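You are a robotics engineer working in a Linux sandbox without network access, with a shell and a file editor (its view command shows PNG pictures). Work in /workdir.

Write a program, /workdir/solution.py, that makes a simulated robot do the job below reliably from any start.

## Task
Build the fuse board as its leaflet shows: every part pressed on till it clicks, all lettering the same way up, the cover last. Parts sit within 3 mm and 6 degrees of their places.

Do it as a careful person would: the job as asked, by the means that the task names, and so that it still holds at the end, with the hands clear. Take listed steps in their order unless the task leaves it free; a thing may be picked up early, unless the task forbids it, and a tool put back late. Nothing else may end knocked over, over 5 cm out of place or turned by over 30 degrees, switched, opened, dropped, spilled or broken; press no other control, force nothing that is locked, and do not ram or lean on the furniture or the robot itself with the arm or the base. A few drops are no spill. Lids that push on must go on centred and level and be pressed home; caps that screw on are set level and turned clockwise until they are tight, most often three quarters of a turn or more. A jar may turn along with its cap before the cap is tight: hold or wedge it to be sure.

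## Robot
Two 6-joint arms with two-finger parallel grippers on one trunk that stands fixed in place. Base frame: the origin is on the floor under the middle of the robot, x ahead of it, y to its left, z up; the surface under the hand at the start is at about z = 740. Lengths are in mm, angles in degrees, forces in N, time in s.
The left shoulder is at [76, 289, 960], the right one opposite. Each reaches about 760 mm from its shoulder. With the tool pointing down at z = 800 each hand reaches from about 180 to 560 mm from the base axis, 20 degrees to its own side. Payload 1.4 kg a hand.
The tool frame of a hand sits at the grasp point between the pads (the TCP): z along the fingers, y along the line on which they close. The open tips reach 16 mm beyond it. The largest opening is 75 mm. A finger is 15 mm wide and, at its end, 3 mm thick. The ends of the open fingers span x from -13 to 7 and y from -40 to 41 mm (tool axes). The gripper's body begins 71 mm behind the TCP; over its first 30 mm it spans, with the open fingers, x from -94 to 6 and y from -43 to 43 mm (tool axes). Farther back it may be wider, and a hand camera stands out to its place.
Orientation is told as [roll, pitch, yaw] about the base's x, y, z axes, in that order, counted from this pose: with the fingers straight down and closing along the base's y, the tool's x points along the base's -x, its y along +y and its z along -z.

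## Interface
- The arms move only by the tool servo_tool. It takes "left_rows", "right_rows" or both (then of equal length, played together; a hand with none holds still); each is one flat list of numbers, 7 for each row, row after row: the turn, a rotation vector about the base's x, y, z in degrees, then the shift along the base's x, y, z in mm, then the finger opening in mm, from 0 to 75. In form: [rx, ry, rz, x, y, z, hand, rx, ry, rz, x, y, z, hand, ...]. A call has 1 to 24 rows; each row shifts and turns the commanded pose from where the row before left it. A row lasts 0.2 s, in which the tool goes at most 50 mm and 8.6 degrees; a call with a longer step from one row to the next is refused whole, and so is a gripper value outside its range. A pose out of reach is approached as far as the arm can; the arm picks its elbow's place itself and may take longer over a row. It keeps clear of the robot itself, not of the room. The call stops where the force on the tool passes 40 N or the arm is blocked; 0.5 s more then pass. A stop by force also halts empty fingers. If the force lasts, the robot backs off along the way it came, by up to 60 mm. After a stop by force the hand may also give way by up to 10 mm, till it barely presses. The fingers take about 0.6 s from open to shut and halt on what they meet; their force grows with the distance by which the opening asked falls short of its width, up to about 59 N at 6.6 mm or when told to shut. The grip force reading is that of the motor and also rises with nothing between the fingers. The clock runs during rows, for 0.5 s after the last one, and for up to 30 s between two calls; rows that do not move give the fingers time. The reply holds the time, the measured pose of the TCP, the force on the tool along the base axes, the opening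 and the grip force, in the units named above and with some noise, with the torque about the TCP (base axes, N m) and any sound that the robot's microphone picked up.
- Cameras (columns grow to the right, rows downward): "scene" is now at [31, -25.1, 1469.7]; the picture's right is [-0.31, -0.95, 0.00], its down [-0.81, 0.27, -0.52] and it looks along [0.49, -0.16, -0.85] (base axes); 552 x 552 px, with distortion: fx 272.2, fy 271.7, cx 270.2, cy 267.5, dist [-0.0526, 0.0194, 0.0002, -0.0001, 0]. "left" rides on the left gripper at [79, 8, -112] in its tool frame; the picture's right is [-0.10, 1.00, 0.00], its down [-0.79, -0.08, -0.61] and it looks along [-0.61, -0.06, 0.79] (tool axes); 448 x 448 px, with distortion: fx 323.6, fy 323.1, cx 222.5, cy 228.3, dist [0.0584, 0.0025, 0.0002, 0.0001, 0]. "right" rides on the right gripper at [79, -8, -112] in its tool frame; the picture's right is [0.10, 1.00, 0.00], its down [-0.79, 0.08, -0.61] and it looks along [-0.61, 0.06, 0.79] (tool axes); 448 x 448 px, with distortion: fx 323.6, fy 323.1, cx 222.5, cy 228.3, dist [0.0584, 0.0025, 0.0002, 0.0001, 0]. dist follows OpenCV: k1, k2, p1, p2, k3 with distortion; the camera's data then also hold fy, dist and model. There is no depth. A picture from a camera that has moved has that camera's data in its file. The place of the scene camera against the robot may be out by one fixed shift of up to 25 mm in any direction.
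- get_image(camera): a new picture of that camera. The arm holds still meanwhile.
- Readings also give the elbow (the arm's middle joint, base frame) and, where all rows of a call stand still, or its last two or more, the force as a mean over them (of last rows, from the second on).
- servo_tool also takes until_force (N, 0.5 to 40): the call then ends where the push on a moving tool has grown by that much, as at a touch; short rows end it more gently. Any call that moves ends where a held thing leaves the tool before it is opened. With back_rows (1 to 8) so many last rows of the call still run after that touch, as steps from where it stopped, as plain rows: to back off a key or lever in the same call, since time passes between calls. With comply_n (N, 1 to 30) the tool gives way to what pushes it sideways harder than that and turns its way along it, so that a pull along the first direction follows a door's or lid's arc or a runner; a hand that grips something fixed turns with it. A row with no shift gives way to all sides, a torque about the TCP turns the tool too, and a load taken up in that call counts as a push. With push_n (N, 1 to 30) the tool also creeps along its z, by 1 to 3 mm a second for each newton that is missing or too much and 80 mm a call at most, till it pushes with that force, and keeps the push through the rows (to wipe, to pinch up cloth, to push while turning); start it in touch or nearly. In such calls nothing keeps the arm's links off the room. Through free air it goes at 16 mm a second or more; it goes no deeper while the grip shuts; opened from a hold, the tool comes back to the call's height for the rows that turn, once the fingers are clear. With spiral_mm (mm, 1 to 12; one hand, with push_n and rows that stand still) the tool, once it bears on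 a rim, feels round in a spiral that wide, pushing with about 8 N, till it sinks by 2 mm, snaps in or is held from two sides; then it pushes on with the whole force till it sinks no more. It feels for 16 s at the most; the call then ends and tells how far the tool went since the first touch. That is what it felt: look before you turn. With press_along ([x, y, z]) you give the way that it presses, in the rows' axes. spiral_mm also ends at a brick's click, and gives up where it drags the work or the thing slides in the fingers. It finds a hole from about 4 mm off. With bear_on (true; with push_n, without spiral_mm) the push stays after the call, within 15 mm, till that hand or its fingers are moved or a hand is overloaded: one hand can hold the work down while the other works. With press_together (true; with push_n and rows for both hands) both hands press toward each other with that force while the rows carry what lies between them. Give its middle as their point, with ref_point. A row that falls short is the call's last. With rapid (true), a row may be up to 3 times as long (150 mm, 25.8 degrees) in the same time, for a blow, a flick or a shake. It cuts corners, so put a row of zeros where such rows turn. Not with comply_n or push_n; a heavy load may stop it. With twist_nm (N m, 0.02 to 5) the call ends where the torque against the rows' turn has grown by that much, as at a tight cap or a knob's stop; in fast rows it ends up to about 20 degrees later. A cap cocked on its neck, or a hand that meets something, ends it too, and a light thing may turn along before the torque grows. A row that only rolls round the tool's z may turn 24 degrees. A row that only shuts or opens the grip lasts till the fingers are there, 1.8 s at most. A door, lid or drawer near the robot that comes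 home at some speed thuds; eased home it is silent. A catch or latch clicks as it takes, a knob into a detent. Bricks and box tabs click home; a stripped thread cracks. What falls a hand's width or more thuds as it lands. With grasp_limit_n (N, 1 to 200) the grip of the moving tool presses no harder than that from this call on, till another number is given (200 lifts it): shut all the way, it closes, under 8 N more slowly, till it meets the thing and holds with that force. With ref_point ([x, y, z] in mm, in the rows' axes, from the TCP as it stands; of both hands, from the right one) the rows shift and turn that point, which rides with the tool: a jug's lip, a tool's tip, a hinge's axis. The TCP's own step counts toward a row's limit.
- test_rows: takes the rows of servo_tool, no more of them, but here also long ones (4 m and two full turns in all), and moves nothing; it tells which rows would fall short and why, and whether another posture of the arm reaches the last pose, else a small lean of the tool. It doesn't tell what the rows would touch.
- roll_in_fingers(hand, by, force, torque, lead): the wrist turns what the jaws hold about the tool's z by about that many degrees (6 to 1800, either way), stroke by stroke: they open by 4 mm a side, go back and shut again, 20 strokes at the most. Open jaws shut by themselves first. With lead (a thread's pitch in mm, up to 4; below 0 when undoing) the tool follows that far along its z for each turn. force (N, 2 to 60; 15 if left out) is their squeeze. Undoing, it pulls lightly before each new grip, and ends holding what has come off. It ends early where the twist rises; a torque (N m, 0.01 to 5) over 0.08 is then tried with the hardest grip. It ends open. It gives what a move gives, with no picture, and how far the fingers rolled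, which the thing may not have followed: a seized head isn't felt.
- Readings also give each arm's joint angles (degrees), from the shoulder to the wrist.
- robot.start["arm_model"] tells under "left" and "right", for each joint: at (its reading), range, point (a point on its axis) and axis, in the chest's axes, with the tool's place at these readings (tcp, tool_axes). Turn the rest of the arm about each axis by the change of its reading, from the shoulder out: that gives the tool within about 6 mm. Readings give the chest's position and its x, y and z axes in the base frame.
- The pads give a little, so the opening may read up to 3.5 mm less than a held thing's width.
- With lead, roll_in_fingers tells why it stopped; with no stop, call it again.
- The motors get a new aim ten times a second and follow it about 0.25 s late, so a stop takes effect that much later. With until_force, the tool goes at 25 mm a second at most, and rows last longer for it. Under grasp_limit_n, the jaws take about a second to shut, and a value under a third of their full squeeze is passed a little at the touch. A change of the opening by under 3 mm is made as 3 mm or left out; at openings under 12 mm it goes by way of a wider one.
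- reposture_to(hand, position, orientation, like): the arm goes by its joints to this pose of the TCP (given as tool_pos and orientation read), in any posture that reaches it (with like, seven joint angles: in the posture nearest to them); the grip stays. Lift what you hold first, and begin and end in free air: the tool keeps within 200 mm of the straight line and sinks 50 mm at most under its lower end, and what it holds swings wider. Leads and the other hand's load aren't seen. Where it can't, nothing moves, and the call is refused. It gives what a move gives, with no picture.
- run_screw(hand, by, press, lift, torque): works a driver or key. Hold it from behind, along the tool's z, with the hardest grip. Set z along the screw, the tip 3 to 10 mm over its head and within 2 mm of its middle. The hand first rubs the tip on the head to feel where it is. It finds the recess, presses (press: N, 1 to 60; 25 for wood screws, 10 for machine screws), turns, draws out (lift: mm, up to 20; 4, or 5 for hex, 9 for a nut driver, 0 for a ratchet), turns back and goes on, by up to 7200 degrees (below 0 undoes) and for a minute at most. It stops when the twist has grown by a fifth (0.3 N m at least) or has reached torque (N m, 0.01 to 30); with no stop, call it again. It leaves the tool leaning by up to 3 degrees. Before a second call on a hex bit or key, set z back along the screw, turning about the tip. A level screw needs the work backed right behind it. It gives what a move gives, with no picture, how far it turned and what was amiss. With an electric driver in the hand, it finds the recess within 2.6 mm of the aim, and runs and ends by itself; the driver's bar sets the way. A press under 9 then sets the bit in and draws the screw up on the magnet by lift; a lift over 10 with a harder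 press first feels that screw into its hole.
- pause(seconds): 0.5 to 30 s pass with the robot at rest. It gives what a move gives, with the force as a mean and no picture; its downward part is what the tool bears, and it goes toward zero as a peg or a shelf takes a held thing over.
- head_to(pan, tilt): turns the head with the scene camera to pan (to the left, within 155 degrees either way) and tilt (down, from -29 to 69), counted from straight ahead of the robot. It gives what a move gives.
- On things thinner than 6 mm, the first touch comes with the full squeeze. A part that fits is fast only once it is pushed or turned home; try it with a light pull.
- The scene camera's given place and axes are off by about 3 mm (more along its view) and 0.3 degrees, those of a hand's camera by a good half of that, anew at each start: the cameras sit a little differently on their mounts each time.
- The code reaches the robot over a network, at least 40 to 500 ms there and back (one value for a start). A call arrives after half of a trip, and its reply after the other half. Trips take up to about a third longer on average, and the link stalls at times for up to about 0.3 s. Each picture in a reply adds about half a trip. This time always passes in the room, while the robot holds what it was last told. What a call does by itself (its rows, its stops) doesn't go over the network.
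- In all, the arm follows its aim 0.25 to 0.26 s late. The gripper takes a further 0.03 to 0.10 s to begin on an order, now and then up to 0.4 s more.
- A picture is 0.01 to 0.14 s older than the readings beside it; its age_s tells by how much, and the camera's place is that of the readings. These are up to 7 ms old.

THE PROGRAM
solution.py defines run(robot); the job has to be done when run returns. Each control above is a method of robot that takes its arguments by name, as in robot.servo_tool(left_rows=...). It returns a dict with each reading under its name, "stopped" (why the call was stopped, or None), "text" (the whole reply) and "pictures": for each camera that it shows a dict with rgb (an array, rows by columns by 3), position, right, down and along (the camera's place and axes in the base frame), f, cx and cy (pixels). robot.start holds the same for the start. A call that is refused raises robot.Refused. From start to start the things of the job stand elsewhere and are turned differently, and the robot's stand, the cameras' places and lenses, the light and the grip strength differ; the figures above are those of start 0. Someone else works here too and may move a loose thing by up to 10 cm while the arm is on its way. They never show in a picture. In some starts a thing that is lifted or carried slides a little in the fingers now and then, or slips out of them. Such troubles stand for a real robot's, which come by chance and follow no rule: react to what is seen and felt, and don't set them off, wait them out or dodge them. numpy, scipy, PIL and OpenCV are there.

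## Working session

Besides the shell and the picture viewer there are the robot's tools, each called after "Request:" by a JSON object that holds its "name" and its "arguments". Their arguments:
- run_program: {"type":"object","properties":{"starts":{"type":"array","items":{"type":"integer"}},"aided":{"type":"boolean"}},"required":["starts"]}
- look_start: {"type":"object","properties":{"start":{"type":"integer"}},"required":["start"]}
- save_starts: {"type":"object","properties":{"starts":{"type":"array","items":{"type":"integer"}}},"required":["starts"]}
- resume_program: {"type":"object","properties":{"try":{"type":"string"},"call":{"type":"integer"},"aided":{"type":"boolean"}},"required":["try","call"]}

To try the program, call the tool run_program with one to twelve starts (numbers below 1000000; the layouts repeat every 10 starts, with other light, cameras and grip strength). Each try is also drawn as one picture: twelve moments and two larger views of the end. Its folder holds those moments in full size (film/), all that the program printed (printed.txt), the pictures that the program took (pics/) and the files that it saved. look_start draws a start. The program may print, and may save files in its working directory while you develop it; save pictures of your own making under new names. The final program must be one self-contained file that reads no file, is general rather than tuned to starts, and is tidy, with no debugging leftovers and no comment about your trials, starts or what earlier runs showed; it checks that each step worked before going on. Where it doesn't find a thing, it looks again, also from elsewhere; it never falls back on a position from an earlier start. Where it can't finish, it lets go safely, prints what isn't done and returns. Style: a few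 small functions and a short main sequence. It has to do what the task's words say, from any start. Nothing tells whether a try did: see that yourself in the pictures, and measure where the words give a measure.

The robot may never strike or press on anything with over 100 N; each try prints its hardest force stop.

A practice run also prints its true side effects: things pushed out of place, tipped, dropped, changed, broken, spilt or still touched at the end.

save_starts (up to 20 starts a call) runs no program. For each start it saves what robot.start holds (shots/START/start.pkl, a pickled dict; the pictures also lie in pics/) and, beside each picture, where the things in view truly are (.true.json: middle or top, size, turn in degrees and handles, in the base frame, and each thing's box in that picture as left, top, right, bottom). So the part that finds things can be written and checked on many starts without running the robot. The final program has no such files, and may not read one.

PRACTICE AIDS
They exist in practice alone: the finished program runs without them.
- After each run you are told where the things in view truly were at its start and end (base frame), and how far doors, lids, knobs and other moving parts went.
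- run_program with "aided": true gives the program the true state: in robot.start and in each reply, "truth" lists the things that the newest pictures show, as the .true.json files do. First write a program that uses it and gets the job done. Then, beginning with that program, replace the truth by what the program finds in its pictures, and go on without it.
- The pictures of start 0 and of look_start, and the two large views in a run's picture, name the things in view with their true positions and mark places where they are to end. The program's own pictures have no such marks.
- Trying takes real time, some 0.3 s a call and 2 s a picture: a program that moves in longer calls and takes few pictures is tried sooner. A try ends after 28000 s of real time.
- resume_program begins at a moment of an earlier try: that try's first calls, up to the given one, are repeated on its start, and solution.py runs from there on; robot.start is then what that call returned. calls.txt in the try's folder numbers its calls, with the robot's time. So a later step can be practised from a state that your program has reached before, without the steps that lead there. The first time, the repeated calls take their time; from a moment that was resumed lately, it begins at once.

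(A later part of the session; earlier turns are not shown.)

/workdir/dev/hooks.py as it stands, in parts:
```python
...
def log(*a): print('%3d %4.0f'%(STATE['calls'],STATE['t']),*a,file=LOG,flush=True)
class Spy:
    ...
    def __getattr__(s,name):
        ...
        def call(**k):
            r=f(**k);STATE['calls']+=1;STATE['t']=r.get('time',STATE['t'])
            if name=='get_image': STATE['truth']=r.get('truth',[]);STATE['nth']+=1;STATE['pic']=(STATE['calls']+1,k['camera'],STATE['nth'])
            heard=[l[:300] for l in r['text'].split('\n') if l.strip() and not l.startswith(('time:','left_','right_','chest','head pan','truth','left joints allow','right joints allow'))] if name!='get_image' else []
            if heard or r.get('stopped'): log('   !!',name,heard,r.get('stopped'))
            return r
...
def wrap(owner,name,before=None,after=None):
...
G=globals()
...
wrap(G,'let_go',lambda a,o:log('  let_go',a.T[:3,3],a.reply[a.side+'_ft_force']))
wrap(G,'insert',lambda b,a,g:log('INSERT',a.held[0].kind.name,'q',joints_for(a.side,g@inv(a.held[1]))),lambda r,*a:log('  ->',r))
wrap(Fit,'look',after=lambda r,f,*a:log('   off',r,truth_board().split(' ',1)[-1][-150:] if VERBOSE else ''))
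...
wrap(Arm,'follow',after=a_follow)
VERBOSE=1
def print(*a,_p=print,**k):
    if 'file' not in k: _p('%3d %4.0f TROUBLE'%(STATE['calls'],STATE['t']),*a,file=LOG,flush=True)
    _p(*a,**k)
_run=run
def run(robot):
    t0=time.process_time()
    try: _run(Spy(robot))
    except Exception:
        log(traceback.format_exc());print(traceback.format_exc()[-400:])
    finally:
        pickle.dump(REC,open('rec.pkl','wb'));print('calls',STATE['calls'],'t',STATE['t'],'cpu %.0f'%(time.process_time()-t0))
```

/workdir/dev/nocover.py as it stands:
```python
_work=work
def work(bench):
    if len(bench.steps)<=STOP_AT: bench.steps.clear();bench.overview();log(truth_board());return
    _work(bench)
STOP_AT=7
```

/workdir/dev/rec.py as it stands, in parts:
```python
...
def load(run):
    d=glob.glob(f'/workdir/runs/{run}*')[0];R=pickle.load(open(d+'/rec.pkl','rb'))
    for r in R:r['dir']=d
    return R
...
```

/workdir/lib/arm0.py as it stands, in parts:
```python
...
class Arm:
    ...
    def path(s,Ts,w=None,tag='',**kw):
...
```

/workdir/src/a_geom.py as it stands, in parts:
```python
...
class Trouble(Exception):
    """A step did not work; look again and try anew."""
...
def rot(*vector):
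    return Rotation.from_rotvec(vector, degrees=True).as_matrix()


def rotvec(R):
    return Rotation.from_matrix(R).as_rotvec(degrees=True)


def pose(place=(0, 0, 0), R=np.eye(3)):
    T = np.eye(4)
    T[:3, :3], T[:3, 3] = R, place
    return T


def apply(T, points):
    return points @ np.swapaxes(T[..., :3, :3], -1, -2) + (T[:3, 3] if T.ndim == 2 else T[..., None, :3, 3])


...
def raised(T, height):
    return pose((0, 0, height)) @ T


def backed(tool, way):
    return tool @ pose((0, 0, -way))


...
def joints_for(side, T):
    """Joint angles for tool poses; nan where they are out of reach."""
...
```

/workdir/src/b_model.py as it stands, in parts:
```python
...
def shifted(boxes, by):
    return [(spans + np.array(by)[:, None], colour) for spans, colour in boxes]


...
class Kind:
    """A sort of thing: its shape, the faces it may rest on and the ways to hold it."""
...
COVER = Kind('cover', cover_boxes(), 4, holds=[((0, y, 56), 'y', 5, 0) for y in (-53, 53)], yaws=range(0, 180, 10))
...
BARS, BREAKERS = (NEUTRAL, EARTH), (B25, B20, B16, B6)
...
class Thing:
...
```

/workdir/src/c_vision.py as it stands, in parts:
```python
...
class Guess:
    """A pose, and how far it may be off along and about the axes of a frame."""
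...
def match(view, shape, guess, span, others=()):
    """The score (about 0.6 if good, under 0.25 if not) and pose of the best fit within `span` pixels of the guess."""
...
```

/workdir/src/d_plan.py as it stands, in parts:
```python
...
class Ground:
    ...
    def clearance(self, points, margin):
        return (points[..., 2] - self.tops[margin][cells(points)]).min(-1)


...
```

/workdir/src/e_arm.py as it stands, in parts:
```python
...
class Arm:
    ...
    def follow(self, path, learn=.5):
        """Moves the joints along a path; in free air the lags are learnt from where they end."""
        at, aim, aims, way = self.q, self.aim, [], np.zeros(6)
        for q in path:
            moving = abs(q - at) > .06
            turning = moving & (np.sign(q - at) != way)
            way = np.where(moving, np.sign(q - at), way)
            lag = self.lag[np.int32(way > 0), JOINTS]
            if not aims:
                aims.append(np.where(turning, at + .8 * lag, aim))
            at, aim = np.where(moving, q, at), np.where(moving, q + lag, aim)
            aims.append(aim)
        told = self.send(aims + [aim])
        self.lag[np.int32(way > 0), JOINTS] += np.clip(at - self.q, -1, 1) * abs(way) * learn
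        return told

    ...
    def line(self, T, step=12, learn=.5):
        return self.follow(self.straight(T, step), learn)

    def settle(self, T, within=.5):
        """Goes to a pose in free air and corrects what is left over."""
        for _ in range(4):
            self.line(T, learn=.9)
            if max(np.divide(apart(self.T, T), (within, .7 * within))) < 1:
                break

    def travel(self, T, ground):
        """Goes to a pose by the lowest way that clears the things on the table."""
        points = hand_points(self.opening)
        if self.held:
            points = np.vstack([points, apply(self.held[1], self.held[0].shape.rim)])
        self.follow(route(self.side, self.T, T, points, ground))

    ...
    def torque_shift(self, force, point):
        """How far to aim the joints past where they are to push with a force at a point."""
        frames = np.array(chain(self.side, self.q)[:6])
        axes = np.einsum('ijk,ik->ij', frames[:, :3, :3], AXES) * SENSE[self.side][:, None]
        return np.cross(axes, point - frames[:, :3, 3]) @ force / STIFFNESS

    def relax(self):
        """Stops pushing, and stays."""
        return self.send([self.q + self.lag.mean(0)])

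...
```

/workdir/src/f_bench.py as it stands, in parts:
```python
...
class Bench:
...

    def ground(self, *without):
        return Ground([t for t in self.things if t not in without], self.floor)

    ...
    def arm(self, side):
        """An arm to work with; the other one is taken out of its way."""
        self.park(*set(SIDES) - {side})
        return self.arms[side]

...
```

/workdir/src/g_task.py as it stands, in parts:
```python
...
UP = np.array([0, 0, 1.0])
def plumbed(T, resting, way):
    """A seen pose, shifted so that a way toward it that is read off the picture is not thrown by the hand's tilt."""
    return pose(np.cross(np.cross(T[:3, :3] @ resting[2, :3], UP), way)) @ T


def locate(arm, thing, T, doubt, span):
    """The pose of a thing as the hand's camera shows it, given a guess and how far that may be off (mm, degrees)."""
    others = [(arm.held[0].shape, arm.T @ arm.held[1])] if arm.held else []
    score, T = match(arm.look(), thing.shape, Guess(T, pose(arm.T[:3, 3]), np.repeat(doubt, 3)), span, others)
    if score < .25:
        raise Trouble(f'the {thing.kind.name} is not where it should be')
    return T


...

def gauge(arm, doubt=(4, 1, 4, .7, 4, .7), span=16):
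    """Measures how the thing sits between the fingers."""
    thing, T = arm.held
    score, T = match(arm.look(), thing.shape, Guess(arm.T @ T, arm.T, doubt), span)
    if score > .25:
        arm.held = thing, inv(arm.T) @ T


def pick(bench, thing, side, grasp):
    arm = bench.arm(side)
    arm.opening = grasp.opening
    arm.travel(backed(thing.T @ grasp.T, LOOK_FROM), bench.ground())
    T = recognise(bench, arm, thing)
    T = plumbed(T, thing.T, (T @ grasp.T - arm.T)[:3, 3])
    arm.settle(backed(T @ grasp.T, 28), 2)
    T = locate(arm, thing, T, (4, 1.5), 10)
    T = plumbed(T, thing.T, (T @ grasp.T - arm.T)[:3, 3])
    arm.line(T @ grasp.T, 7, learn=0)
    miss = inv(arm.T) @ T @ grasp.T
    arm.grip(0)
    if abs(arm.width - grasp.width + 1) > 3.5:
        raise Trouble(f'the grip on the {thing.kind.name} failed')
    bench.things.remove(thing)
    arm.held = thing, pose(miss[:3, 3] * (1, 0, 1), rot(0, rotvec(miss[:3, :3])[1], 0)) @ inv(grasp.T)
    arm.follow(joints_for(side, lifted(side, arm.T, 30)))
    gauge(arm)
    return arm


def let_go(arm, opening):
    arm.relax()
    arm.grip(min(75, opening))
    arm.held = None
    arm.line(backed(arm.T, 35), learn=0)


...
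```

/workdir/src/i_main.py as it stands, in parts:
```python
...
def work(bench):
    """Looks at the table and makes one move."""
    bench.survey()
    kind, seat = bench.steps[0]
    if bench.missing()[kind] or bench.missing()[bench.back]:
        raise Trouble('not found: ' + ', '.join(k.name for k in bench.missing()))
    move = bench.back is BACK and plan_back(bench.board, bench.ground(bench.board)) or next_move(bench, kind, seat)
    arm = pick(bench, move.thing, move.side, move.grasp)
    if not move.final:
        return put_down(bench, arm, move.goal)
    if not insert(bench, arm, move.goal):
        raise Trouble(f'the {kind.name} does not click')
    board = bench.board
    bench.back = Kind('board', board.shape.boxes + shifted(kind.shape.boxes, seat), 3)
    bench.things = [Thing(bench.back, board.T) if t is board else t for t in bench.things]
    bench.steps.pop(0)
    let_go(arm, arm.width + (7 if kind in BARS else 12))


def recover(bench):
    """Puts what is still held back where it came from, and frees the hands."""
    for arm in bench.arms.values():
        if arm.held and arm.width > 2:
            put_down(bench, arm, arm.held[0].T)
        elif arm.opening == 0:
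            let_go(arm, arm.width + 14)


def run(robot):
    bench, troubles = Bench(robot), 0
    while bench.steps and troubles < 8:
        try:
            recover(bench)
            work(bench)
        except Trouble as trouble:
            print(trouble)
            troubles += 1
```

```bash
cd /workdir; cat > src/h_fit.py <<'E'
from g_task import *
# ---------------------------------------------------------------- fitting a part

# Ways into a seat: shift along the board's x, y, z and lean about its x, y. The part comes down leaning and beside its
# place, slides till its low edge meets the seat's wall, and straightens. The soft joints take up what goes too far.
BAR_WAY = [(-3, 3, 13, 12, 3), (-3, 3, 3, 12, 3), (3, -3, 1, 12, 3), (2, -2, -1, 6, 0), (0, 0, -4, 0, 0)]
MODULE_WAY = [(7, 0, 24, 0, 1.5), (-2, 0, 23, 0, 1.5), (-2, -3, 10, 4, 1.5), (-2, -3, 1, 4, 1.5), (-2, 3, -1, 4, 1), (-1, 0, -4, 0, 0)]
COVER_WAY = [(0, 0, 25, 0, 0), (0, 0, -4, 0, 0)]


class Fit:
    """The way of a held part into its seat on the board."""

    def __init__(self, bench, arm, goal):
        self.arm, self.board, self.kind = arm, bench.board, arm.held[0].kind
        self.seat, self.T = inv(self.board.T) @ goal, self.board.T
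        self.way = np.array(BAR_WAY if self.kind in BARS else COVER_WAY if self.kind is COVER else MODULE_WAY, float)

    def tool(self, x, y, z, *lean):
        """The tool's pose with the part shifted from its seat, and leaning."""
        shift = self.T[:3, :2] @ (x, y) + z * UP
        return pose(shift) @ self.T @ pose(self.seat[:3, 3], rot(*lean, 0) @ self.seat[:3, :3]) @ inv(self.arm.held[1])

    def look(self, doubt=(3, 1), span=8):
        """Finds board and part anew; returns the part's shift and turn from its seat in the board's axes."""
        view = self.arm.look()
        T = locate(self.arm, view, self.board, self.T, doubt, span)
        gauge(self.arm, view, (1.5, .7, 1.5, .7, 1.5, .7), 8, [(self.board.shape, T)])
        part = inv(T) @ self.arm.T @ self.arm.held[1]
        off = np.r_[(part - self.seat)[:3, 3], rotvec(part[:3, :3] @ self.seat[:3, :3].T)]
        self.T = plumbed(T, np.eye(4), -T[:3, :3] @ off[:3])
        return off

    def slide(self, way):
        steps = [step for a, b in itertools.pairwise(way) for step in np.linspace(a, b, 5)[1:]]
        return self.arm.follow(joints_for(self.arm.side, np.array([self.tool(*step) for step in steps])), 0)

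    def press(self):
        """Pushes harder and harder; tells whether the part clicked."""
        q, point = self.arm.q, (self.T @ self.seat)[:3, 3]
        return any('snap' in self.arm.follow([q + self.arm.torque_shift(-force * UP, point)], 0) for force in range(6, 36, 3))


def insert(bench, arm, goal):
    fit, ground = Fit(bench, arm, goal), bench.ground()
    start = fit.way[0]
    above = start + (0, 0, max(10, 8 - ground.clearance(apply(goal, arm.held[0].shape.rim), 16) - start[2]), 0, 0)
    arm.travel(fit.tool(*above), ground)
    fit.look((10, 3), 40)
    arm.line(fit.tool(*above))
    for attempt in range(4):
        arm.line(fit.tool(*start))
        fit.look()
        told = fit.slide(fit.way)
        if 'snap' in told or fit.look()[2] < 3.5 and fit.press():
            break
        arm.relax()
        arm.line(raised(arm.T, start[2] - 5), 5, 0)
    else:
        raise Trouble(f'the {fit.kind.name} does not click')
    bench.add(fit.kind)
    let_go(arm, arm.width + (7 if fit.kind in BARS else 12))
E
python3 - <<'E'
import re
def sub(f,a,b):
    s=open(f).read();assert a in s,(f,a);open(f,'w').write(s.replace(a,b))
sub('src/g_task.py','def locate(arm, thing,','def locate(arm, view, thing,')
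sub('src/g_task.py','score, T = match(arm.look(), thing.shape, Guess(T, pose','score, T = match(view, thing.shape, Guess(T, pose')
sub('src/g_task.py','def gauge(arm, doubt=(4, 1, 4, .7, 4, .7), span=16):','def gauge(arm, view, doubt=(4, 2, 4, .7, 4, .7), span=16, others=()):')
sub('src/g_task.py','match(arm.look(), thing.shape, Guess(arm.T @ T, arm.T, doubt), span)','match(view, thing.shape, Guess(arm.T @ T, arm.T, doubt), span, others)')
sub('src/g_task.py','locate(arm, thing, T, (4','locate(arm, arm.look(), thing, T, (4')
sub('src/g_task.py','    gauge(arm)','    gauge(arm, arm.look())')
sub('src/g_task.py','arm.settle(backed(T @ grasp.T, 28), 2)','arm.line(backed(T @ grasp.T, 28))')
s=open('src/i_main.py').read()
a=s.index("    if not move.final:");b=s.index("def recover")
s=s[:a]+"    (insert if move.final else put_down)(bench, arm, move.goal)\n\n\n"+s[b:]
open('src/i_main.py','w').write(s)
sub('src/f_bench.py','''    def ground(self, *without):''','''    def add(self, kind):
        """Makes the part of the next step one with the board."""
        board = self.board
        self.back = Kind('board', board.shape.boxes + shifted(kind.shape.boxes, self.steps.pop(0)[1]), 3)
        self.things = [Thing(self.back, board.T) if t is board else t for t in self.things]

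    def ground(self, *without):''')
s=open('src/e_arm.py').read()
a=s.index("    def settle(");b=s.index("    def travel(")
s=s[:a]+s[b:]
s=s.replace('''at, aim, aims, way = self.q, self.aim, [], np.zeros(6)''','''at, aim, aims, way, run = self.q, self.aim, [], np.zeros(6), np.zeros(6)''')
s=s.replace('''            way = np.where(moving, np.sign(q - at), way)
''','''            way, run = np.where(moving, np.sign(q - at), way), run * ~turning + abs(q - at) * moving
''')
s=s.replace("np.clip(at - self.q, -1, 1) * abs(way) * learn","np.clip(at - self.q, -1, 1) * np.minimum(1, run / 2) * learn")
open('src/e_arm.py','w').write(s)
s=open('dev/hooks.py').read()
s=s.replace("STATE['pic']=(STATE['calls']+1,","STATE['pic']=(STATE['calls'],")
s=s.replace("wrap(G,'insert',lambda b,a,g:log(","wrap(G,'insert',lambda b,a,g:snap(b,(a.side,g)) or log(")
s=s.replace("VERBOSE=1\n",'''VERBOSE=1
import glob,os
def names():
    N={k:v for k,v in G.items() if isinstance(v,(Kind,type)) and k[0]!='_' and (not isinstance(v,type) or v.__module__==Kind.__module__)}
    N.update({k+'.shape':v.shape for k,v in list(N.items()) if isinstance(v,Kind)});N['Bench']=_Bench
    return N
def snap(bench,stage):
    ids={id(v):k for k,v in names().items()};ids[id(bench.robot)]='robot'
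    class P(pickle.Pickler):
        def persistent_id(s,o): return ids.get(id(o))
    os.makedirs('snaps',exist_ok=True)
    with open('snaps/%d_%.1f.pkl'%(STATE['calls'],STATE['t']),'wb') as f: P(f).dump((bench,stage,STATE['calls']))
def unsnap(robot):
    f=max(glob.glob('/workdir/runs/*/snaps/*_%.1f.pkl'%robot.start['time']),key=os.path.getmtime);N=names();N['robot']=robot
    class U(pickle.Unpickler):
        def persistent_load(s,k): return N[k]
    bench,stage,STATE['calls']=U(open(f,'rb')).load();STATE['t']=robot.start['time'];log('resumed',f)
    if stage:
        real=G['recover']
        def first(b): G['recover']=real;G['insert'](b,b.arms[stage[0]],stage[1])
        G['recover']=first
    return bench
_Bench=Bench
def Bench(robot): return unsnap(robot) if robot.start['time']>0 else _Bench(robot)
wrap(G,'work',lambda b:snap(b,None))
''')
open('dev/hooks.py','w').write(s)
E
sed -i 's/^STOP_AT=.*/STOP_AT=5/' dev/nocover.py; sed -i 's/troubles < 8/troubles < 3/' src/i_main.py; python3 build.py dev/truth.py dev/hooks.py dev/nocover.py
```

```text
built 1321 lines
```

Request:
{"name": "run_program", "arguments": {"starts": [28], "aided": true}}

```text
start 28: the program ran to its end; ended at 961 s after 451 calls; force stops 0; side effects: wf breaker0 is still touched; picture: runs/024_start28/film.png
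truly, at the start (base frame, mm): fuse board back middle [409.0, -131.0, 752.0], turned -85.0 degrees; blue neutral bar middle [544.0, -35.0, 746.0], turned -70.0 degrees; green earth bar middle [272.0, -206.0, 746.0], turned -108.0 degrees; main isolator middle [539.0, -502.0, 758.0], turned -68.0 degrees; fault current breaker middle [501.0, -314.0, 758.0], turned 124.0 degrees; yellow lever breaker middle [269.0, 92.0, 778.0], turned -104.0 degrees; blue lever breaker middle [425.0, 80.0, 778.0], turned -73.0 degrees; black lever breaker middle [527.0, 45.0, 778.0], turned -80.0 degrees; black lever breaker middle [419.0, 22.0, 778.0], turned -93.0 degrees; green lever breaker middle [472.0, 156.0, 778.0], turned -63.0 degrees; green lever breaker middle [375.0, 162.0, 778.0], turned -98.0 degrees; fuse board cover middle [329.0, -420.0, 771.0], turned -101.0 degrees; screw foot middle [355.0, 410.0, 766.0], turned -90.0 degrees; screw foot middle [355.0, 330.0, 766.0], turned -90.0 degrees; screw foot middle [435.0, 410.0, 766.0], turned -90.0 degrees; thick pine block middle [395.0, 370.0, 753.0], turned -90.0 degrees
truly, at the end (base frame, mm): fuse board back middle [412.0, -130.0, 752.0], turned -85.0 degrees; blue neutral bar middle [467.0, -80.0, 757.0], turned 96.0 degrees; green earth bar middle [476.0, -170.0, 757.0], turned -86.0 degrees; main isolator middle [405.0, -59.0, 783.0], turned -85.0 degrees; fault current breaker middle [409.0, -94.0, 783.0], turned -85.0 degrees; yellow lever breaker middle [406.0, -126.0, 808.0], turned -85.0 degrees; blue lever breaker middle [425.0, 80.0, 778.0], turned -73.0 degrees; black lever breaker middle [527.0, 45.0, 778.0], turned -80.0 degrees; black lever breaker middle [419.0, 22.0, 778.0], turned -93.0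 degrees; green lever breaker middle [472.0, 156.0, 778.0], turned -63.0 degrees; green lever breaker middle [375.0, 162.0, 778.0], turned -98.0 degrees; fuse board cover middle [298.0, -365.0, 771.0], turned -101.0 degrees; screw foot middle [355.0, 410.0, 766.0], turned -90.0 degrees; screw foot middle [355.0, 330.0, 766.0], turned -90.0 degrees; thick pine block middle [395.0, 370.0, 753.0], turned -90.0 degrees; screw foot middle [435.0, 410.0, 766.0], turned -90.0 degrees
the green earth bar is not as expected
the fault current breaker does not click
the yellow breaker does not click
calls 451 t 961.1 cpu 90
```

```bash
cd /workdir; grep -v "follow" runs/024*/log.txt | awk '/INSERT/{p=1} /PICK/{if(p)print; p=0} p' | cut -c1-190 | sed 's/ \+/ /g' | head -120
```

```text
102 267 INSERT blue neutral bar q [27. 66.5 50.4 63.9 89.6 18.5]
105 275 match back 0.77 [ 3.5 -2.2 -3.6 -0.6 -0.6 0.2] pic 105
105 275 match blue neutral bar 0.50 [-1.2 -0.6 1.1 -0.1 -0.7 -0.1] pic 105
105 275 off [-3.4 1.2 30. 11.9 3.6 -0.4] [409.0, -131.0] y-85 t0 blue (-48.1,58.4,30 y-180 t11)
108 278 match back 0.74 [-0.6 1.6 0.2 0.3 0.1 0.2] pic 108
108 278 match blue neutral bar 0.46 [-0.1 0.2 0.7 -0.1 0.1 -0.1] pic 108
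108 278 off [-1.9 3.8 12.1 12. 3. -0.1] [409.0, -131.0] y-85 t0 blue (-46.9,60.3,13 y-179 t11)
110 283 match back 0.78 [-1.8 -1.8 0.1 0.4 0.4 0.2] pic 110
110 283 match blue neutral bar 0.62 [ 0.2 -0.3 -0.9 -0.3 -0.4 0. ] pic 110
110 283 off [-0.3 1.6 1.4 0.9 -0.2 0.2] [410.0, -130.0] y-85 t0 blue (-44.9,60.1,5 y-179 t1)
115 290 !! servo_tool ['heard: snap'] None
115 290 let_go [466.7 -78.8 763.2] [3.2, 4.6, 21.9]
118 294 -> None
121 301 track lost [] shift [ 7.3 -2.2 -17.8] back [410.0, -131.0] y-85 t0 blue (-46.0,59.2,3 y-179 t0)
121 301 PICK green earth bar [ 273.2 -202.2] right z 22.5 lean 23
209 497 INSERT green earth bar q [16.9 58.7 64.9 56.2 90.1 8.8]
211 502 match board45 0.66 [-0.4 -2.5 -3.7 -1.1 -0.5 0.3] pic 211
211 502 match green earth bar 0.58 [-0.7 -0.3 0.4 0.3 1.1 -0.3] pic 211
211 502 off [-7.8 0.6 29.1 10.2 3.9 0.2] [410.0, -131.0] y-85 t0 blue (-46.0,59.2,3 y-179 t0) green(37.2,58.0,30 y1 t10)
214 506 match board45 0.63 [ 0.4 -1.1 0.1 -0.3 0.2 -0.1] pic 214
214 506 match green earth bar 0.47 [-0. -0.1 -0.2 -0.4 2.3 -0. ] pic 214
214 506 off [-3.3 0.8 13. 9.8 3.6 0.4] [410.0, -131.0] y-85 t0 blue (-46.0,59.2,3 y-179 t0) green(41.3,58.6,14 y1 t11)
216 510 match board45 0.71 [-1. 0.1 -0.1 0.9 0.1 0.3] pic 216
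216 510 match green earth bar 0.55 [ 0.5 -0.3 0.1 0.2 -0.2 0. ] pic 216
216 510 off [ 0.3 -0.1 1.1 0.3 -0.4 -0.6] [410.0, -131.0] y-84 t0 blue (-44.9,61.0,3 y-180 t0) green(45.5,59.6,4 y-1 t1)
222 519 !! servo_tool ['heard: snap'] None
222 519 let_go [ 474.8 -168.4 763.3] [4.6, 0.7, 22.3]
225 523 -> None
228 528 track lost [] shift [ 6.7 -2.5 -16.7] back [410.0, -131.0] y-84 t0 blue (-44.9,61.0,3 y-180 t0) green(45.5,59.6,3 y-1 t0)
228 528 PICK main isolator [ 543.8 -500.9] right y 105.0 lean 15
271 618 INSERT main isolator q [ 40. 44. 81.6 54. 89.4 -58.1]
273 623 match board53 0.63 [ 4. 8.5 -3. -0.1 -0.2 0.7] pic 273
273 623 match main isolator 0.61 [ 1.1 -0.8 2.1 0.1 -2.1 -0.3] pic 273
273 623 off [ 6.2 -10.4 38. -1.1 4.7 -0.3] [410.0, -131.0] y-84 t0 blue (-44.9,61.0,3 y-180 t0) green(45.5,59.6,3 y-1 t0) main (-63.2,-8.4,41 y-1 t5)
276 627 match board53 0.64 [-1.1 0.6 0.3 -0.2 -0.2 0.2] pic 276
276 627 match main isolator 0.60 [-0.1 0.1 -0.7 -0.1 -0.1 -0. ] pic 276
276 627 off [ 7.1 -0.4 21.9 -0.7 1.9 -0.3] [410.0, -131.0] y-84 t0 blue (-44.9,61.0,3 y-180 t0) green(45.5,59.6,3 y-1 t0) main (-64.3,0.7,26 y-1 t2)
278 632 match board53 0.66 [ 1.6 -0.7 -1. 0.2 0.4 -0.2] pic 278
278 632 match main isolator 0.59 [-0.2 0.3 0.3 0.2 -0.1 -0. ] pic 278
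278 632 off [-1.3 -1.9 18.6 1.3 -0.6 0.1] [410.0, -131.0] y-84 t0 blue (-44.9,61.0,3 y-180 t0) green(45.5,59.6,3 y-1 t0) main (-73.6,-2.3,23 y0 t2)
282 637 match board53 0.65 [ 0.4 -0.4 2.1 0.1 -0.3 -0.1] pic 282
282 637 match main isolator 0.54 [ 1.1 -0.1 4. -0. -3.9 0.1] pic 282
282 637 off [ 1.3 -5.6 11.4 -1. 5.4 0.1] [410.0, -131.0] y-84 t0 blue (-44.9,61.0,3 y-180 t0) green(45.5,59.6,3 y-1 t0) main (-67.8,-3.9,14 y0 t5)
284 643 match board53 0.66 [-0.4 -0.3 -2.1 -0.1 0.5 0. ] pic 284
284 643 match main isolator 0.59 [ 0.2 0.1 0.5 0.1 -0. 0. ] pic 284
284 643 off [-1.5 -0. 19.1 1. -0.1 0.3] [410.0, -131.0] y-84 t0 blue (-44.9,61.0,3 y-180 t0) green(45.5,59.6,3 y-1 t0) main (-73.4,-0.3,24 y0 t1)
288 647 match board53 0.64 [ 0. -0.6 2.3 0.2 -0.3 -0. ] pic 288
288 647 match main isolator 0.61 [-0.8 0.5 -0.1 -0.2 -0.2 -0. ] pic 288
288 647 off [ 4.7 -1.7 17.7 -1.2 1.5 0. ] [410.0, -131.0] y-84 t0 blue (-44.9,61.0,3 y-180 t0) green(45.5,59.6,3 y-1 t0) main (-66.4,-0.1,22 y0 t2)
290 653 match board53 0.66 [-0.2 -0.3 -1.2 -0.3 0.5 -0.1] pic 290
290 653 match main isolator 0.56 [ 0.5 -0.4 0.3 0.3 0.2 0.1] pic 290
290 653 off [-0.9 0.5 1.1 0.8 -0. -0.1] [411.0, -131.0] y-85 t0 blue (-46.0,59.2,3 y-179 t0) green(44.4,60.4,3 y-1 t0) main (-72.3,-0.7,6 y0 t1)
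297 663 !! servo_tool ['heard: snap'] None
297 663 let_go [402.4 -49.6 814.3] [1.8, 2.3, 24.4]
300 668 -> None
304 675 track lost [] shift [ 6.7 -2.5 -16.7] back [411.0, -131.0] y-85 t0 blue (-46.0,59.2,3 y-179 t0) green(44.4,60.4,3 y-1 t0) main (-72.3,-0.7,5 y0 t0)
304 675 PICK fault current breaker [ 504.2 -314.6] right y 45.0 lean 45
330 735 INSERT fault current breaker q [ 36.1 41.5 86.2 52.9 89.3 -61.9]
333 745 match board60 0.60 [ 1.1 8.4 -3.5 0. -0.5 1.1] pic 333
333 745 match fault current breaker 0.53 [ 0.4 -1.3 0.5 -0.6 -0.4 -0.1] pic 333
333 745 off [13.4 -4.3 88.2 -1.7 2.1 -0.9] [411.0, -131.0] y-85 t0 blue (-46.0,59.2,3 y-179 t0) green(44.4,60.4,3 y-1 t0) main (-72.3,-0.7,5 y0 t0) fault(-21.4,-4.1,92 y0 t2)
336 749 match board60 0.63 [ 2.3 -1. 0.4 -0.2 0.2 -0.4] pic 336
336 749 match fault current breaker 0.57 [-0. -0. -0.3 -0.1 -0.1 0. ] pic 336
336 749 off [ 6. -3.5 19.8 -0.4 1.5 0.1] [411.0, -131.0] y-85 t0 blue (-46.0,59.2,3 y-179 t0) green(44.4,60.4,3 y-1 t0) main (-72.3,-0.7,5 y0 t0) fault(-29.4,-3.4,25 y1 t1)
338 755 match board60 0.65 [ 0.6 0.7 -0.1 0. 0.2 -0.1] pic 338
338 755 match fault current breaker 0.51 [-0.1 0.2 -0.6 0. -0.1 -0.1] pic 338
338 755 off [ 1.8 -4.3 5.6 0.1 -0.7 0.1] [411.0, -131.0] y-85 t0 blue (-46.0,59.2,3 y-179 t0) green(44.4,60.4,3 y-1 t0) main (-72.3,-0.7,5 y0 t0) fault(-34.6,-5.0,10 y0 t2)
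342 759 match board60 0.67 [-0. -0.4 1.3 0.1 -0.3 0. ] pic 342
342 759 match fault current breaker 0.58 [-0.2 0.1 0.6 -0.2 0. 0.1] pic 342
342 759 off [ 7.8 -0.9 19.8 -0.8 1.1 -0.3] [411.0, -131.0] y-85 t0 blue (-46.0,59.2,3 y-179 t0) green(44.4,60.4,3 y-1 t0) main (-72.3,-0.7,5 y0 t0) fault(-28.2,-0.5,25 y0 t1)
344 765 match board60 0.65 [ 0.2 0.1 -1.3 -0. 0.4 0. ] pic 344
344 765 match fault current breaker 0.50 [ 0.4 0.1 -0.8 0. -0.1 -0.2] pic 344
344 765 off [ 1.9 -3. 5.9 0.1 -0.7 -0. ] [411.0, -131.0] y-85 t0 blue (-46.0,59.2,3 y-179 t0) green(44.4,60.4,3 y-1 t0) main (-72.3,-0.7,5 y0 t0) fault(-34.5,-4.0,10 y0 t2)
348 769 match board60 0.65 [-0.1 -0.3 1.5 0.1 -0.4 -0. ] pic 348
348 769 match fault current breaker 0.58 [-0.4 -0.3 0.4 -0. -0. 0.1] pic 348
348 769 off [ 7.9 -0.5 19.2 -0.8 1.2 -0.5] [411.0, -131.0] y-85 t0 blue (-46.0,59.2,3 y-179 t0) green(44.4,60.4,3 y-1 t0) main (-72.3,-0.7,5 y0 t0) fault(-28.2,-0.5,24 y0 t1)
350 775 match board60 0.67 [ 0.2 0.4 -1.7 -0. 0.4 -0. ] pic 350
350 775 match fault current breaker 0.51 [ 0. 0.3 0.4 0.2 0.1 -0.1] pic 350
350 775 off [ 2. -5.5 5.6 -0. -0.9 0.3] [411.0, -131.0] y-85 t0 blue (-46.0,59.2,3 y-179 t0) green(44.4,60.4,3 y-1 t0) main (-72.3,-0.7,5 y0 t0) fault(-34.7,-6.0,10 y1 t2)
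354 779 match board60 0.66 [-0.1 -0.4 1.6 0.1 -0.4 0. ] pic 354
354 779 match fault current breaker 0.59 [-0.3 -0.2 -0. 0.1 -0.1 0.1] pic 354
354 779 off [ 7.2 -1. 21.1 -0.5 1.4 -0.1] [411.0, -131.0] y-85 t0 blue (-46.0,59.2,3 y-179 t0) green(44.4,60.4,3 y-1 t0) main (-72.3,-0.7,5 y0 t0) fault(-28.2,-1.5,26 y0 t1)
356 785 match board60 0.66 [ 0.7 0.4 -1.5 -0.2 0.4 -0. ] pic 356
356 785 match fault current breaker 0.51 [ 0.5 -0. -0.2 -0.1 -0.1 -0.1] pic 356
356 785 off [ 1.1 -2.8 5.9 0.1 -0.4 0.1] [411.0, -131.0] y-85 t0 blue (-45.9,60.2,3 y-179 t0) green(44.4,60.4,3 y-1 t0) main (-72.2,0.3,5 y0 t0) fault(-35.4,-2.9,10 y0 t1)
358 788 TROUBLE the fault current breaker does not click
358 788 PUT [ 483.8 -328.5 740. ] yaw 113
362 801 let_go [ 484.9 -330.3 804.4] [-7.4, 1.1, 4.6]
368 810 track lost [] shift [ 6.7 -2.5 -16.7] back [411.0, -130.0] y-85 t0 blue (-44.9,60.1,3 y-179 t0) green(45.4,60.3,3 y-1 t0) main (-71.3,0.2,5 y0 t0)
368 810 PICK fault current breaker [ 485.2 -325.7] right y 0.0 lean 0
376 824 INSERT fault current breaker q [ 35.8 41.4 86.7 52.5 89.2 -62.6]
379 834 match board60 0.59 [ 2. 8. -3.5 0.1 -0.5 0.8] pic 379
379 834 match fault current breaker 0.54 [-0.1 -1.5 0.3 -0.7 -0.7 -0.1] pic 379
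379 834 off [16. -5.9 87.3 -2.1 2. -0.7] [411.0, -130.0] y-85 t0 blue (-44.9,60.1,3 y-179 t0) green(45.4,60.3,3 y-1 t0) main (-71.3,0.2,5 y0 t0) fault(-18.5,-4.4,91 y0 t2)
382 838 match board60 0.64 [ 0.9 1.1 0.7 -0.4 0. 0. ] pic 382
382 838 match fault current breaker 0.57 [ 0.4 -0. -0.3 -0.1 0. -0. ] pic 382
382 838 off [ 9.4 -2.6 20.3 -0.5 1.6 -0. ] [411.0, -130.0] y-85 t0 blue (-44.9,60.1,3 y-179 t0) green(45.4,60.3,3 y-1 t0) main (-71.3,0.2,5 y0 t0) fault(-25.3,-2.8,25 y0 t1)
384 844 match board60 0.67 [ 1.8 -0.6 -0.4 0.3 0.4 -0.2] pic 384
384 844 match fault current breaker 0.52 [-0.3 0.1 -0.1 -0. -0. -0.1] pic 384
384 844 off [ 1.9 -6.2 5.5 -0.3 -1.4 0.1] [411.0, -130.0] y-85 t0 blue (-44.9,60.1,3 y-179 t0) green(45.4,60.3,3 y-1 t0) main (-71.3,0.2,5 y0 t0) fault(-34.7,-6.0,11 y0 t2)
388 848 match board60 0.66 [-0.2 -0.5 1.5 0. -0.4 0. ] pic 388
388 848 match fault current breaker 0.58 [-0. 0.1 -0. -0.1 -0. 0.1] pic 388
388 848 off [ 9.1 -0.4 20.5 -0.9 1.1 -0.4] [411.0, -130.0] y-85 t0 blue (-44.9,60.1,3 y-179 t0) green(45.4,60.3,3 y-1 t0) main (-71.3,0.2,5 y0 t0) fault(-26.1,0.3,26 y0 t1)
390 854 match board60 0.65 [-0.2 0.3 -1.4 0. 0.3 -0.1] pic 390
390 854 match fault current breaker 0.50 [ 0.3 -0.1 -0.5 -0.1 -0.1 -0. ] pic 390
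390 854 off [ 2.4 -1.1 4.1 -0.1 -0.7 -0. ] [411.0, -130.0] y-85 t0 blue (-44.9,60.1,3 y-179 t0) green(44.4,60.4,3 y-1 t0) main (-71.3,0.2,5 y0 t0) fault(-33.2,-1.1,8 y0 t2)
394 859 match board60 0.65 [ 0.7 -0.2 1.3 0. -0.4 -0.1] pic 394
394 859 match fault current breaker 0.60 [-0.2 -0.4 0.4 0.2 0. -0. ] pic 394
394 859 off [ 6.5 -2.1 20.2 -0.5 1.4 0.2] [411.0, -130.0] y-85 t0 blue (-44.9,60.1,3 y-179 t0) green(44.4,60.4,3 y-1 t0) main (-71.3,0.2,5 y0 t0) fault(-28.2,-1.5,25 y1 t1)
396 864 match board60 0.65 [-0.6 0.6 -1.4 -0.2 0.4 0.1] pic 396
396 864 match fault current breaker 0.49 [ 0.3 0.7 -0.1 -0.2 0. -0. ] pic 396
396 864 off [ 2.8 -1.1 4. 0.2 -0.6 -0.2] [411.0, -130.0] y-85 t0 blue (-44.9,60.1,3 y-179 t0) green(44.4,60.4,3 y-1 t0) main (-71.3,0.2,5 y0 t0) fault(-33.2,-1.1,8 y0 t2)
400 869 match board60 0.65 [ 0.7 -0.6 1.4 0.2 -0.3 -0. ] pic 400
400 869 match fault current breaker 0.50 [ 0.8 0.1 6.4 0.1 -3. -0.1] pic 400
400 869 off [ 4.5 -1.5 14.9 -0.5 4.2 0.1] [411.0, -130.0] y-85 t0 blue (-44.9,60.1,3 y-179 t0) green(44.4,60.4,3 y-1 t0) main (-71.3,0.2,5 y0 t0) fault(-28.2,-0.5,18 y1 t4)
402 874 match board60 0.68 [-0.5 -0.6 -1. -0.3 0.5 -0.1] pic 402
402 874 match fault current breaker 0.47 [ 0. -0.1 -0.3 0.2 -0.1 -0.3] pic 402
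402 874 off [ 0. -0. 1.9 0.4 -0.1 0. ] [411.0, -131.0] y-85 t0 blue (-44.9,60.1,3 y-179 t0) green(44.4,60.4,3 y-1 t0) main (-72.2,0.3,5 y0 t0) fault(-36.1,0.1,6 y0 t1)
408 883 !! servo_tool ['heard: snap, pop'] None
408 883 let_go [406.9 -86.6 812.9] [3.1, 3.0, 21.7]
```

```bash
cd /workdir; awk '$1>=400' runs/024*/log.txt | grep -v "match" | cut -c1-260 | sed 's/ \+/ /g; s/\[41.*green([^)]*)//' | head -70; awk '$1>=276 && $1<=297' runs/024*/log.txt | grep follow | sed 's/ \+/ /g'; cd dev; python3 rec.py 024 2.2 -276 -278 -338 -390 -402 338
```

```text
400 869 off [ 4.5 -1.5 14.9 -0.5 4.2 0.1]  main (-71.3,0.2,5 y0 t0) fault(-28.2,-0.5,18 y1 t4)
401 874 follow 20 0 err [] [-1. -1.6 4.6] [-0.05 -0.29 -0.53 1.31 0.13 0.29] F [-8.5, -6.5, 0.4]
402 874 off [ 0. -0. 1.9 0.4 -0.1 0. ]  main (-72.2,0.3,5 y0 t0) fault(-36.1,0.1,6 y0 t1)
403 876 follow 1 0 err [] [ 7.4 0. 14.6] [-0. -1.6 -0.67 0.6 1.56 -0.21] F [1.1, 0.3, 8.8]
404 877 follow 1 0 err [] [11.3 0.1 21.9] [ 0. -2.32 -1.16 1.02 2.41 0.1 ] F [2.7, 3.8, 13.7]
405 878 follow 1 0 err [] [15.2 0.5 29.2] [ 0.06 -3.03 -1.7 1.58 3.23 -0.04] F [4.0, 3.4, 15.8]
406 880 follow 1 0 err [] [19.1 0.6 36.2] [ 0.03 -3.78 -2.14 2.05 3.99 -0.05] F [-1.2, -0.3, 15.7]
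407 881 follow 1 0 err [] [23.3 0.6 43.2] [ 0.02 -4.6 -2.44 2.4 4.85 -0.15] F [-1.6, 0.5, 19.1]
408 883 !! servo_tool ['heard: snap, pop'] None
408 883 follow 1 0 err [] [26.5 -0.1 48.5] [-0.16 -5.4 -2.45 2.6 5.25 -0.12] F [3.1, 3.0, 21.7]
408 883 let_go [406.9 -86.6 812.9] [3.1, 3.0, 21.7]
409 884 !! servo_tool ['heard: snap'] None
411 887 follow 3 0 err [] [3.3 1. 7.3] [-0.19 -0.59 -0.81 0.46 -0.04 0.07] F [-0.5, -0.5, -3.9]
411 887 -> None
413 894 follow 24 0.5 err [] [-1.3 2.1 6.4] [ 0.25 -1.05 -0.52 0.84 0.1 0.15] F [5.5, -3.3, 2.4]
415 895 track lost [] shift [ 6.7 -2.5 -16.7] back  main (-72.2,0.3,5 y0 t0) fault(-36.1,0.1,5 y0 t0)
415 895 PICK yellow breaker [266.8 90.5] right y 22.5 lean 23
417 903 follow 29 0.5 err [] [-2.3 -1.7 0.5] [ 0.15 -0.17 0. 0.69 -0.02 0.08] F [-0.7, -0.6, 3.2]
418 903 identify yellow breaker 0.66 [271.1 102.9 779. ] off [ 4.3 12.5] yaw -101 up 1.00 ['yellow leve [268.0, 92.0] y-104 t0 z740.0'] pic 418
419 907 follow 5 0.5 err [] [5.8 0.8 4.5] [-0.47 -0.34 -0.4 -0.08 0.37 0.04] F [-3.2, -7.8, -0.1]
421 910 follow 5 0 err [] [ 3.9 -0.4 0.7] [-0.29 -0.1 0.08 -0.43 0.45 -0.05] F [-3.0, -6.8, 1.9]
423 913 follow 3 0.5 err [] [1.7 1.6 4.2] [-0.13 -0.28 -0.45 0.24 -0.13 -0.15] F [0.9, -0.9, -4.3]
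424 913 held w 44.3 [ 4. -1.5 -0.3 -0.7 -2.4 0.3]
424 913 INSERT yellow breaker q [ 24.7 31.3 102. 39.9 71. -72.4]
425 918 follow 17 0.5 err [] [-0.1 -4.3 -3.6] [-0.39 0.4 0.2 0.18 0.39 -0.43] F [0.5, 0.4, 1.9]
426 918 off [13.7 -4.6 87.8 -1.2 2.7 -0.3] 1.0, -131.0] y-85 t0 blue (-44.9,60.1,3 y-179 t0) green(44.4,60.4,3 y-1 t0) main (-72.2,0.3,5 y0 t0) fault(-36.1,0.1,5 y0 t0) yello(7.7,-3.7,91 y0 t3)
427 920 follow 1 0.5 err [] [ 2.2 -2. 0.9] [-0.22 0.04 -0.27 0.13 0.37 -0.46] F [-6.5, -3.7, -2.7]
428 922 follow 6 0.5 err [] [-1.8 -1.1 -2.7] [-0.02 0.13 0.45 -0.2 0.04 -0.13] F [-0.1, 1.0, 2.0]
429 922 off [11.6 -2.1 21.1 -0.3 2.2 0.1] 1.0, -131.0] y-85 t0 blue (-44.9,60.1,3 y-179 t0) green(44.4,60.4,3 y-1 t0) main (-72.2,0.3,5 y0 t0) fault(-36.1,0.1,5 y0 t0) yello(3.9,-1.3,26 y0 t1)
430 928 follow 20 0 err [] [-9.1 -4.5 13.5] [-0.09 -2.15 -0.09 3.64 -0.18 0.66] F [-10.2, -4.4, 8.4]
431 928 off [ 2.5 -13.6 9.9 -1.1 -0.5 -0.9] 0, -131.0] y-85 t0 blue (-44.9,60.1,3 y-179 t0) green(44.4,60.4,3 y-1 t0) main (-72.2,0.3,5 y0 t0) fault(-36.1,0.1,5 y0 t0) yello(-7.1,-12.4,14 y0 t2)
433 931 follow 4 0 err [] [-0.2 0.8 0.2] [ 0.13 -0.05 0.03 -0.06 0.03 -0.04] F [0.3, -1.0, -5.1]
434 932 follow 2 0.5 err [] [ 0. 0.3 -0.6] [ 0.19 0.04 0.08 -0.24 0.38 0.38] F [-7.3, -2.9, -0.2]
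435 932 off [ 4.9 -0.2 22.3 -0.5 1.5 0.1] , -131.0] y-85 t0 blue (-45.0,59.1,3 y-179 t0) green(44.3,59.4,3 y-1 t0) main (-72.3,-0.7,5 y0 t0) fault(-36.2,-0.8,5 y0 t0) yello(-3.1,-0.7,27 y0 t0)
436 938 follow 20 0 err [] [-3.2 -4.2 8.5] [-0.23 -1.35 -0.04 1.9 0.26 0.39] F [-8.4, -3.4, 4.7]
437 938 off [ 4.3 -3.9 5.2 -0.1 -0.7 -0.8] , -131.0] y-85 t0 blue (-46.0,59.2,3 y-179 t0) green(44.4,60.4,3 y-1 t0) main (-72.3,-0.7,5 y0 t0) fault(-36.2,-0.8,5 y0 t0) yello(-5.4,-4.5,10 y0 t2)
439 941 follow 4 0 err [] [ 0.3 -0.5 -0.7] [-0.1 0.41 -0.49 0.51 -0.04 -0.11] F [0.7, -0.4, -5.4]
440 942 follow 1 0.5 err [] [-0.5 -0.8 -1.3] [-0.07 0.07 0.19 -0.16 0.03 0.14] F [7.1, 3.8, -1.7]
441 942 off [ 6.4 -0.8 21.5 -0.4 1.5 -0. ] , -131.0] y-85 t0 blue (-46.0,59.2,3 y-179 t0) green(44.4,60.4,3 y-1 t0) main (-72.3,-0.7,5 y0 t0) fault(-36.2,-0.8,5 y0 t0) yello(-2.1,-0.8,26 y0 t1)
442 948 follow 20 0 err [] [-3.8 -3.4 8.3] [-0.11 -1.52 0.28 1.57 0.21 0.3 ] F [-7.8, -3.7, 4.5]
443 948 off [ 4.1 -4.9 5.2 -0.1 -0.4 -0.7] , -131.0] y-85 t0 blue (-46.0,59.2,3 y-179 t0) green(44.4,60.4,3 y-1 t0) main (-72.3,-0.7,5 y0 t0) fault(-36.2,-0.8,5 y0 t0) yello(-5.4,-4.5,10 y0 t2)
445 951 follow 4 0 err [] [-0.7 -1.5 -0.7] [-0.13 -0.02 0.19 0.04 0.03 0. ] F [-0.7, 0.6, -6.3]
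446 952 follow 1 0.5 err [] [-1.3 0.2 -0. ] [ 0.08 -0.13 0.21 -0.02 -0.04 0.21] F [-7.1, -2.3, -0.2]
447 952 off [ 5.7 -1.7 23.7 -0.2 1.7 -0. ] , -130.0] y-85 t0 blue (-45.0,59.1,3 y-179 t0) green(45.4,60.3,3 y-1 t0) main (-71.3,-0.8,5 y0 t0) fault(-35.2,-0.9,5 y0 t0) yello(-2.2,-1.8,29 y0 t1)
448 958 follow 20 0 err [] [-3.1 -4.1 8.9] [-0.26 -1.24 -0.32 2.29 0.16 0.06] F [-8.6, -4.0, 4.3]
449 958 off [ 4.4 -4.5 5.5 -0.4 -0.6 -0.6] 0, -130.0] y-85 t0 blue (-45.0,59.1,3 y-179 t0) green(45.4,60.3,3 y-1 t0) main (-71.3,-0.8,5 y0 t0) fault(-36.1,0.1,5 y0 t0) yello(-4.4,-4.6,10 y0 t2)
451 961 follow 4 0 err [] [-1.3 -0. 0.3] [ 0.07 -0.18 0.21 0.05 -0.03 0.05] F [-1.3, 0.1, -6.0]
451 961 TROUBLE the yellow breaker does not click
451 961 TROUBLE calls 451 t 961.1 cpu 90
277 632 follow 20 0 err [] [-1.8 -0.3 21.8] [ 0.44 -2.35 -0.91 2.96 0.84 0.52] F [-8.3, -6.0, 7.0]
280 636 follow 4 0 err [] [-2.6 -1.7 -5.6] [ 0.07 0.69 0.23 0.16 0.01 -0.08] F [0.6, -0.1, -5.5]
281 637 follow 2 0.5 err [] [-4.2 0.8 -6.7] [ 0.29 0.39 0.9 -0.74 -0.41 0.13] F [6.8, 7.1, -2.8]
283 643 follow 20 0 err [] [-1.8 0.3 21.5] [ 0.33 -2.16 -1.13 3.06 0.33 -0.06] F [-7.3, -5.4, 5.6]
286 646 follow 4 0 err [] [-0.4 -0.9 -5.1] [-0.04 0.97 -0.42 0.29 0.03 -0.06] F [-0.7, -0.7, -6.1]
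287 647 follow 2 0.5 err [] [ 0.3 0.9 -4.1] [-0.02 1.05 -0.89 0.41 -0.26 -0.05] F [6.6, 6.1, -3.3]
289 653 follow 20 0 err [] [-1.2 -0. 4.1] [ 0.12 -0.35 -0.29 0.81 0.09 0.3 ] F [-9.0, -6.7, 0.1]
291 655 follow 1 0 err [] [ 6.9 -0. 15.7] [ 0.01 -1.58 -0.77 0.9 1.61 -0.4 ] F [3.9, 4.9, 10.2]
292 656 follow 1 0 err [] [ 9.9 -0.6 23.7] [ 0.01 -2.39 -1.15 1.49 2.52 -0.1 ] F [3.9, 4.3, 12.1]
293 657 follow 1 0 err [] [13.1 -0.6 31.9] [ 0.05 -3.12 -1.74 2.28 3.38 0.05] F [0.3, 0.0, 14.0]
294 658 follow 1 0 err [] [16.9 -1.2 39.7] [-0.01 -4.03 -1.93 2.72 4.25 -0.2 ] F [2.7, 3.8, 18.5]
295 660 follow 1 0 err [] [20.6 -1.2 47.6] [-0.03 -4.78 -2.47 3.43 5.06 -0.01] F [2.0, 3.1, 20.2]
296 662 follow 1 0 err [] [24.1 -1. 55.3] [-0.05 -5.56 -2.95 4.13 5.82 0.09] F [-1.0, 1.0, 21.6]
297 663 follow 1 0 err [] [26.9 -1.8 61.1] [-0.13 -6.32 -2.99 4.59 6.43 -0.15] F [1.8, 2.3, 24.4]
```

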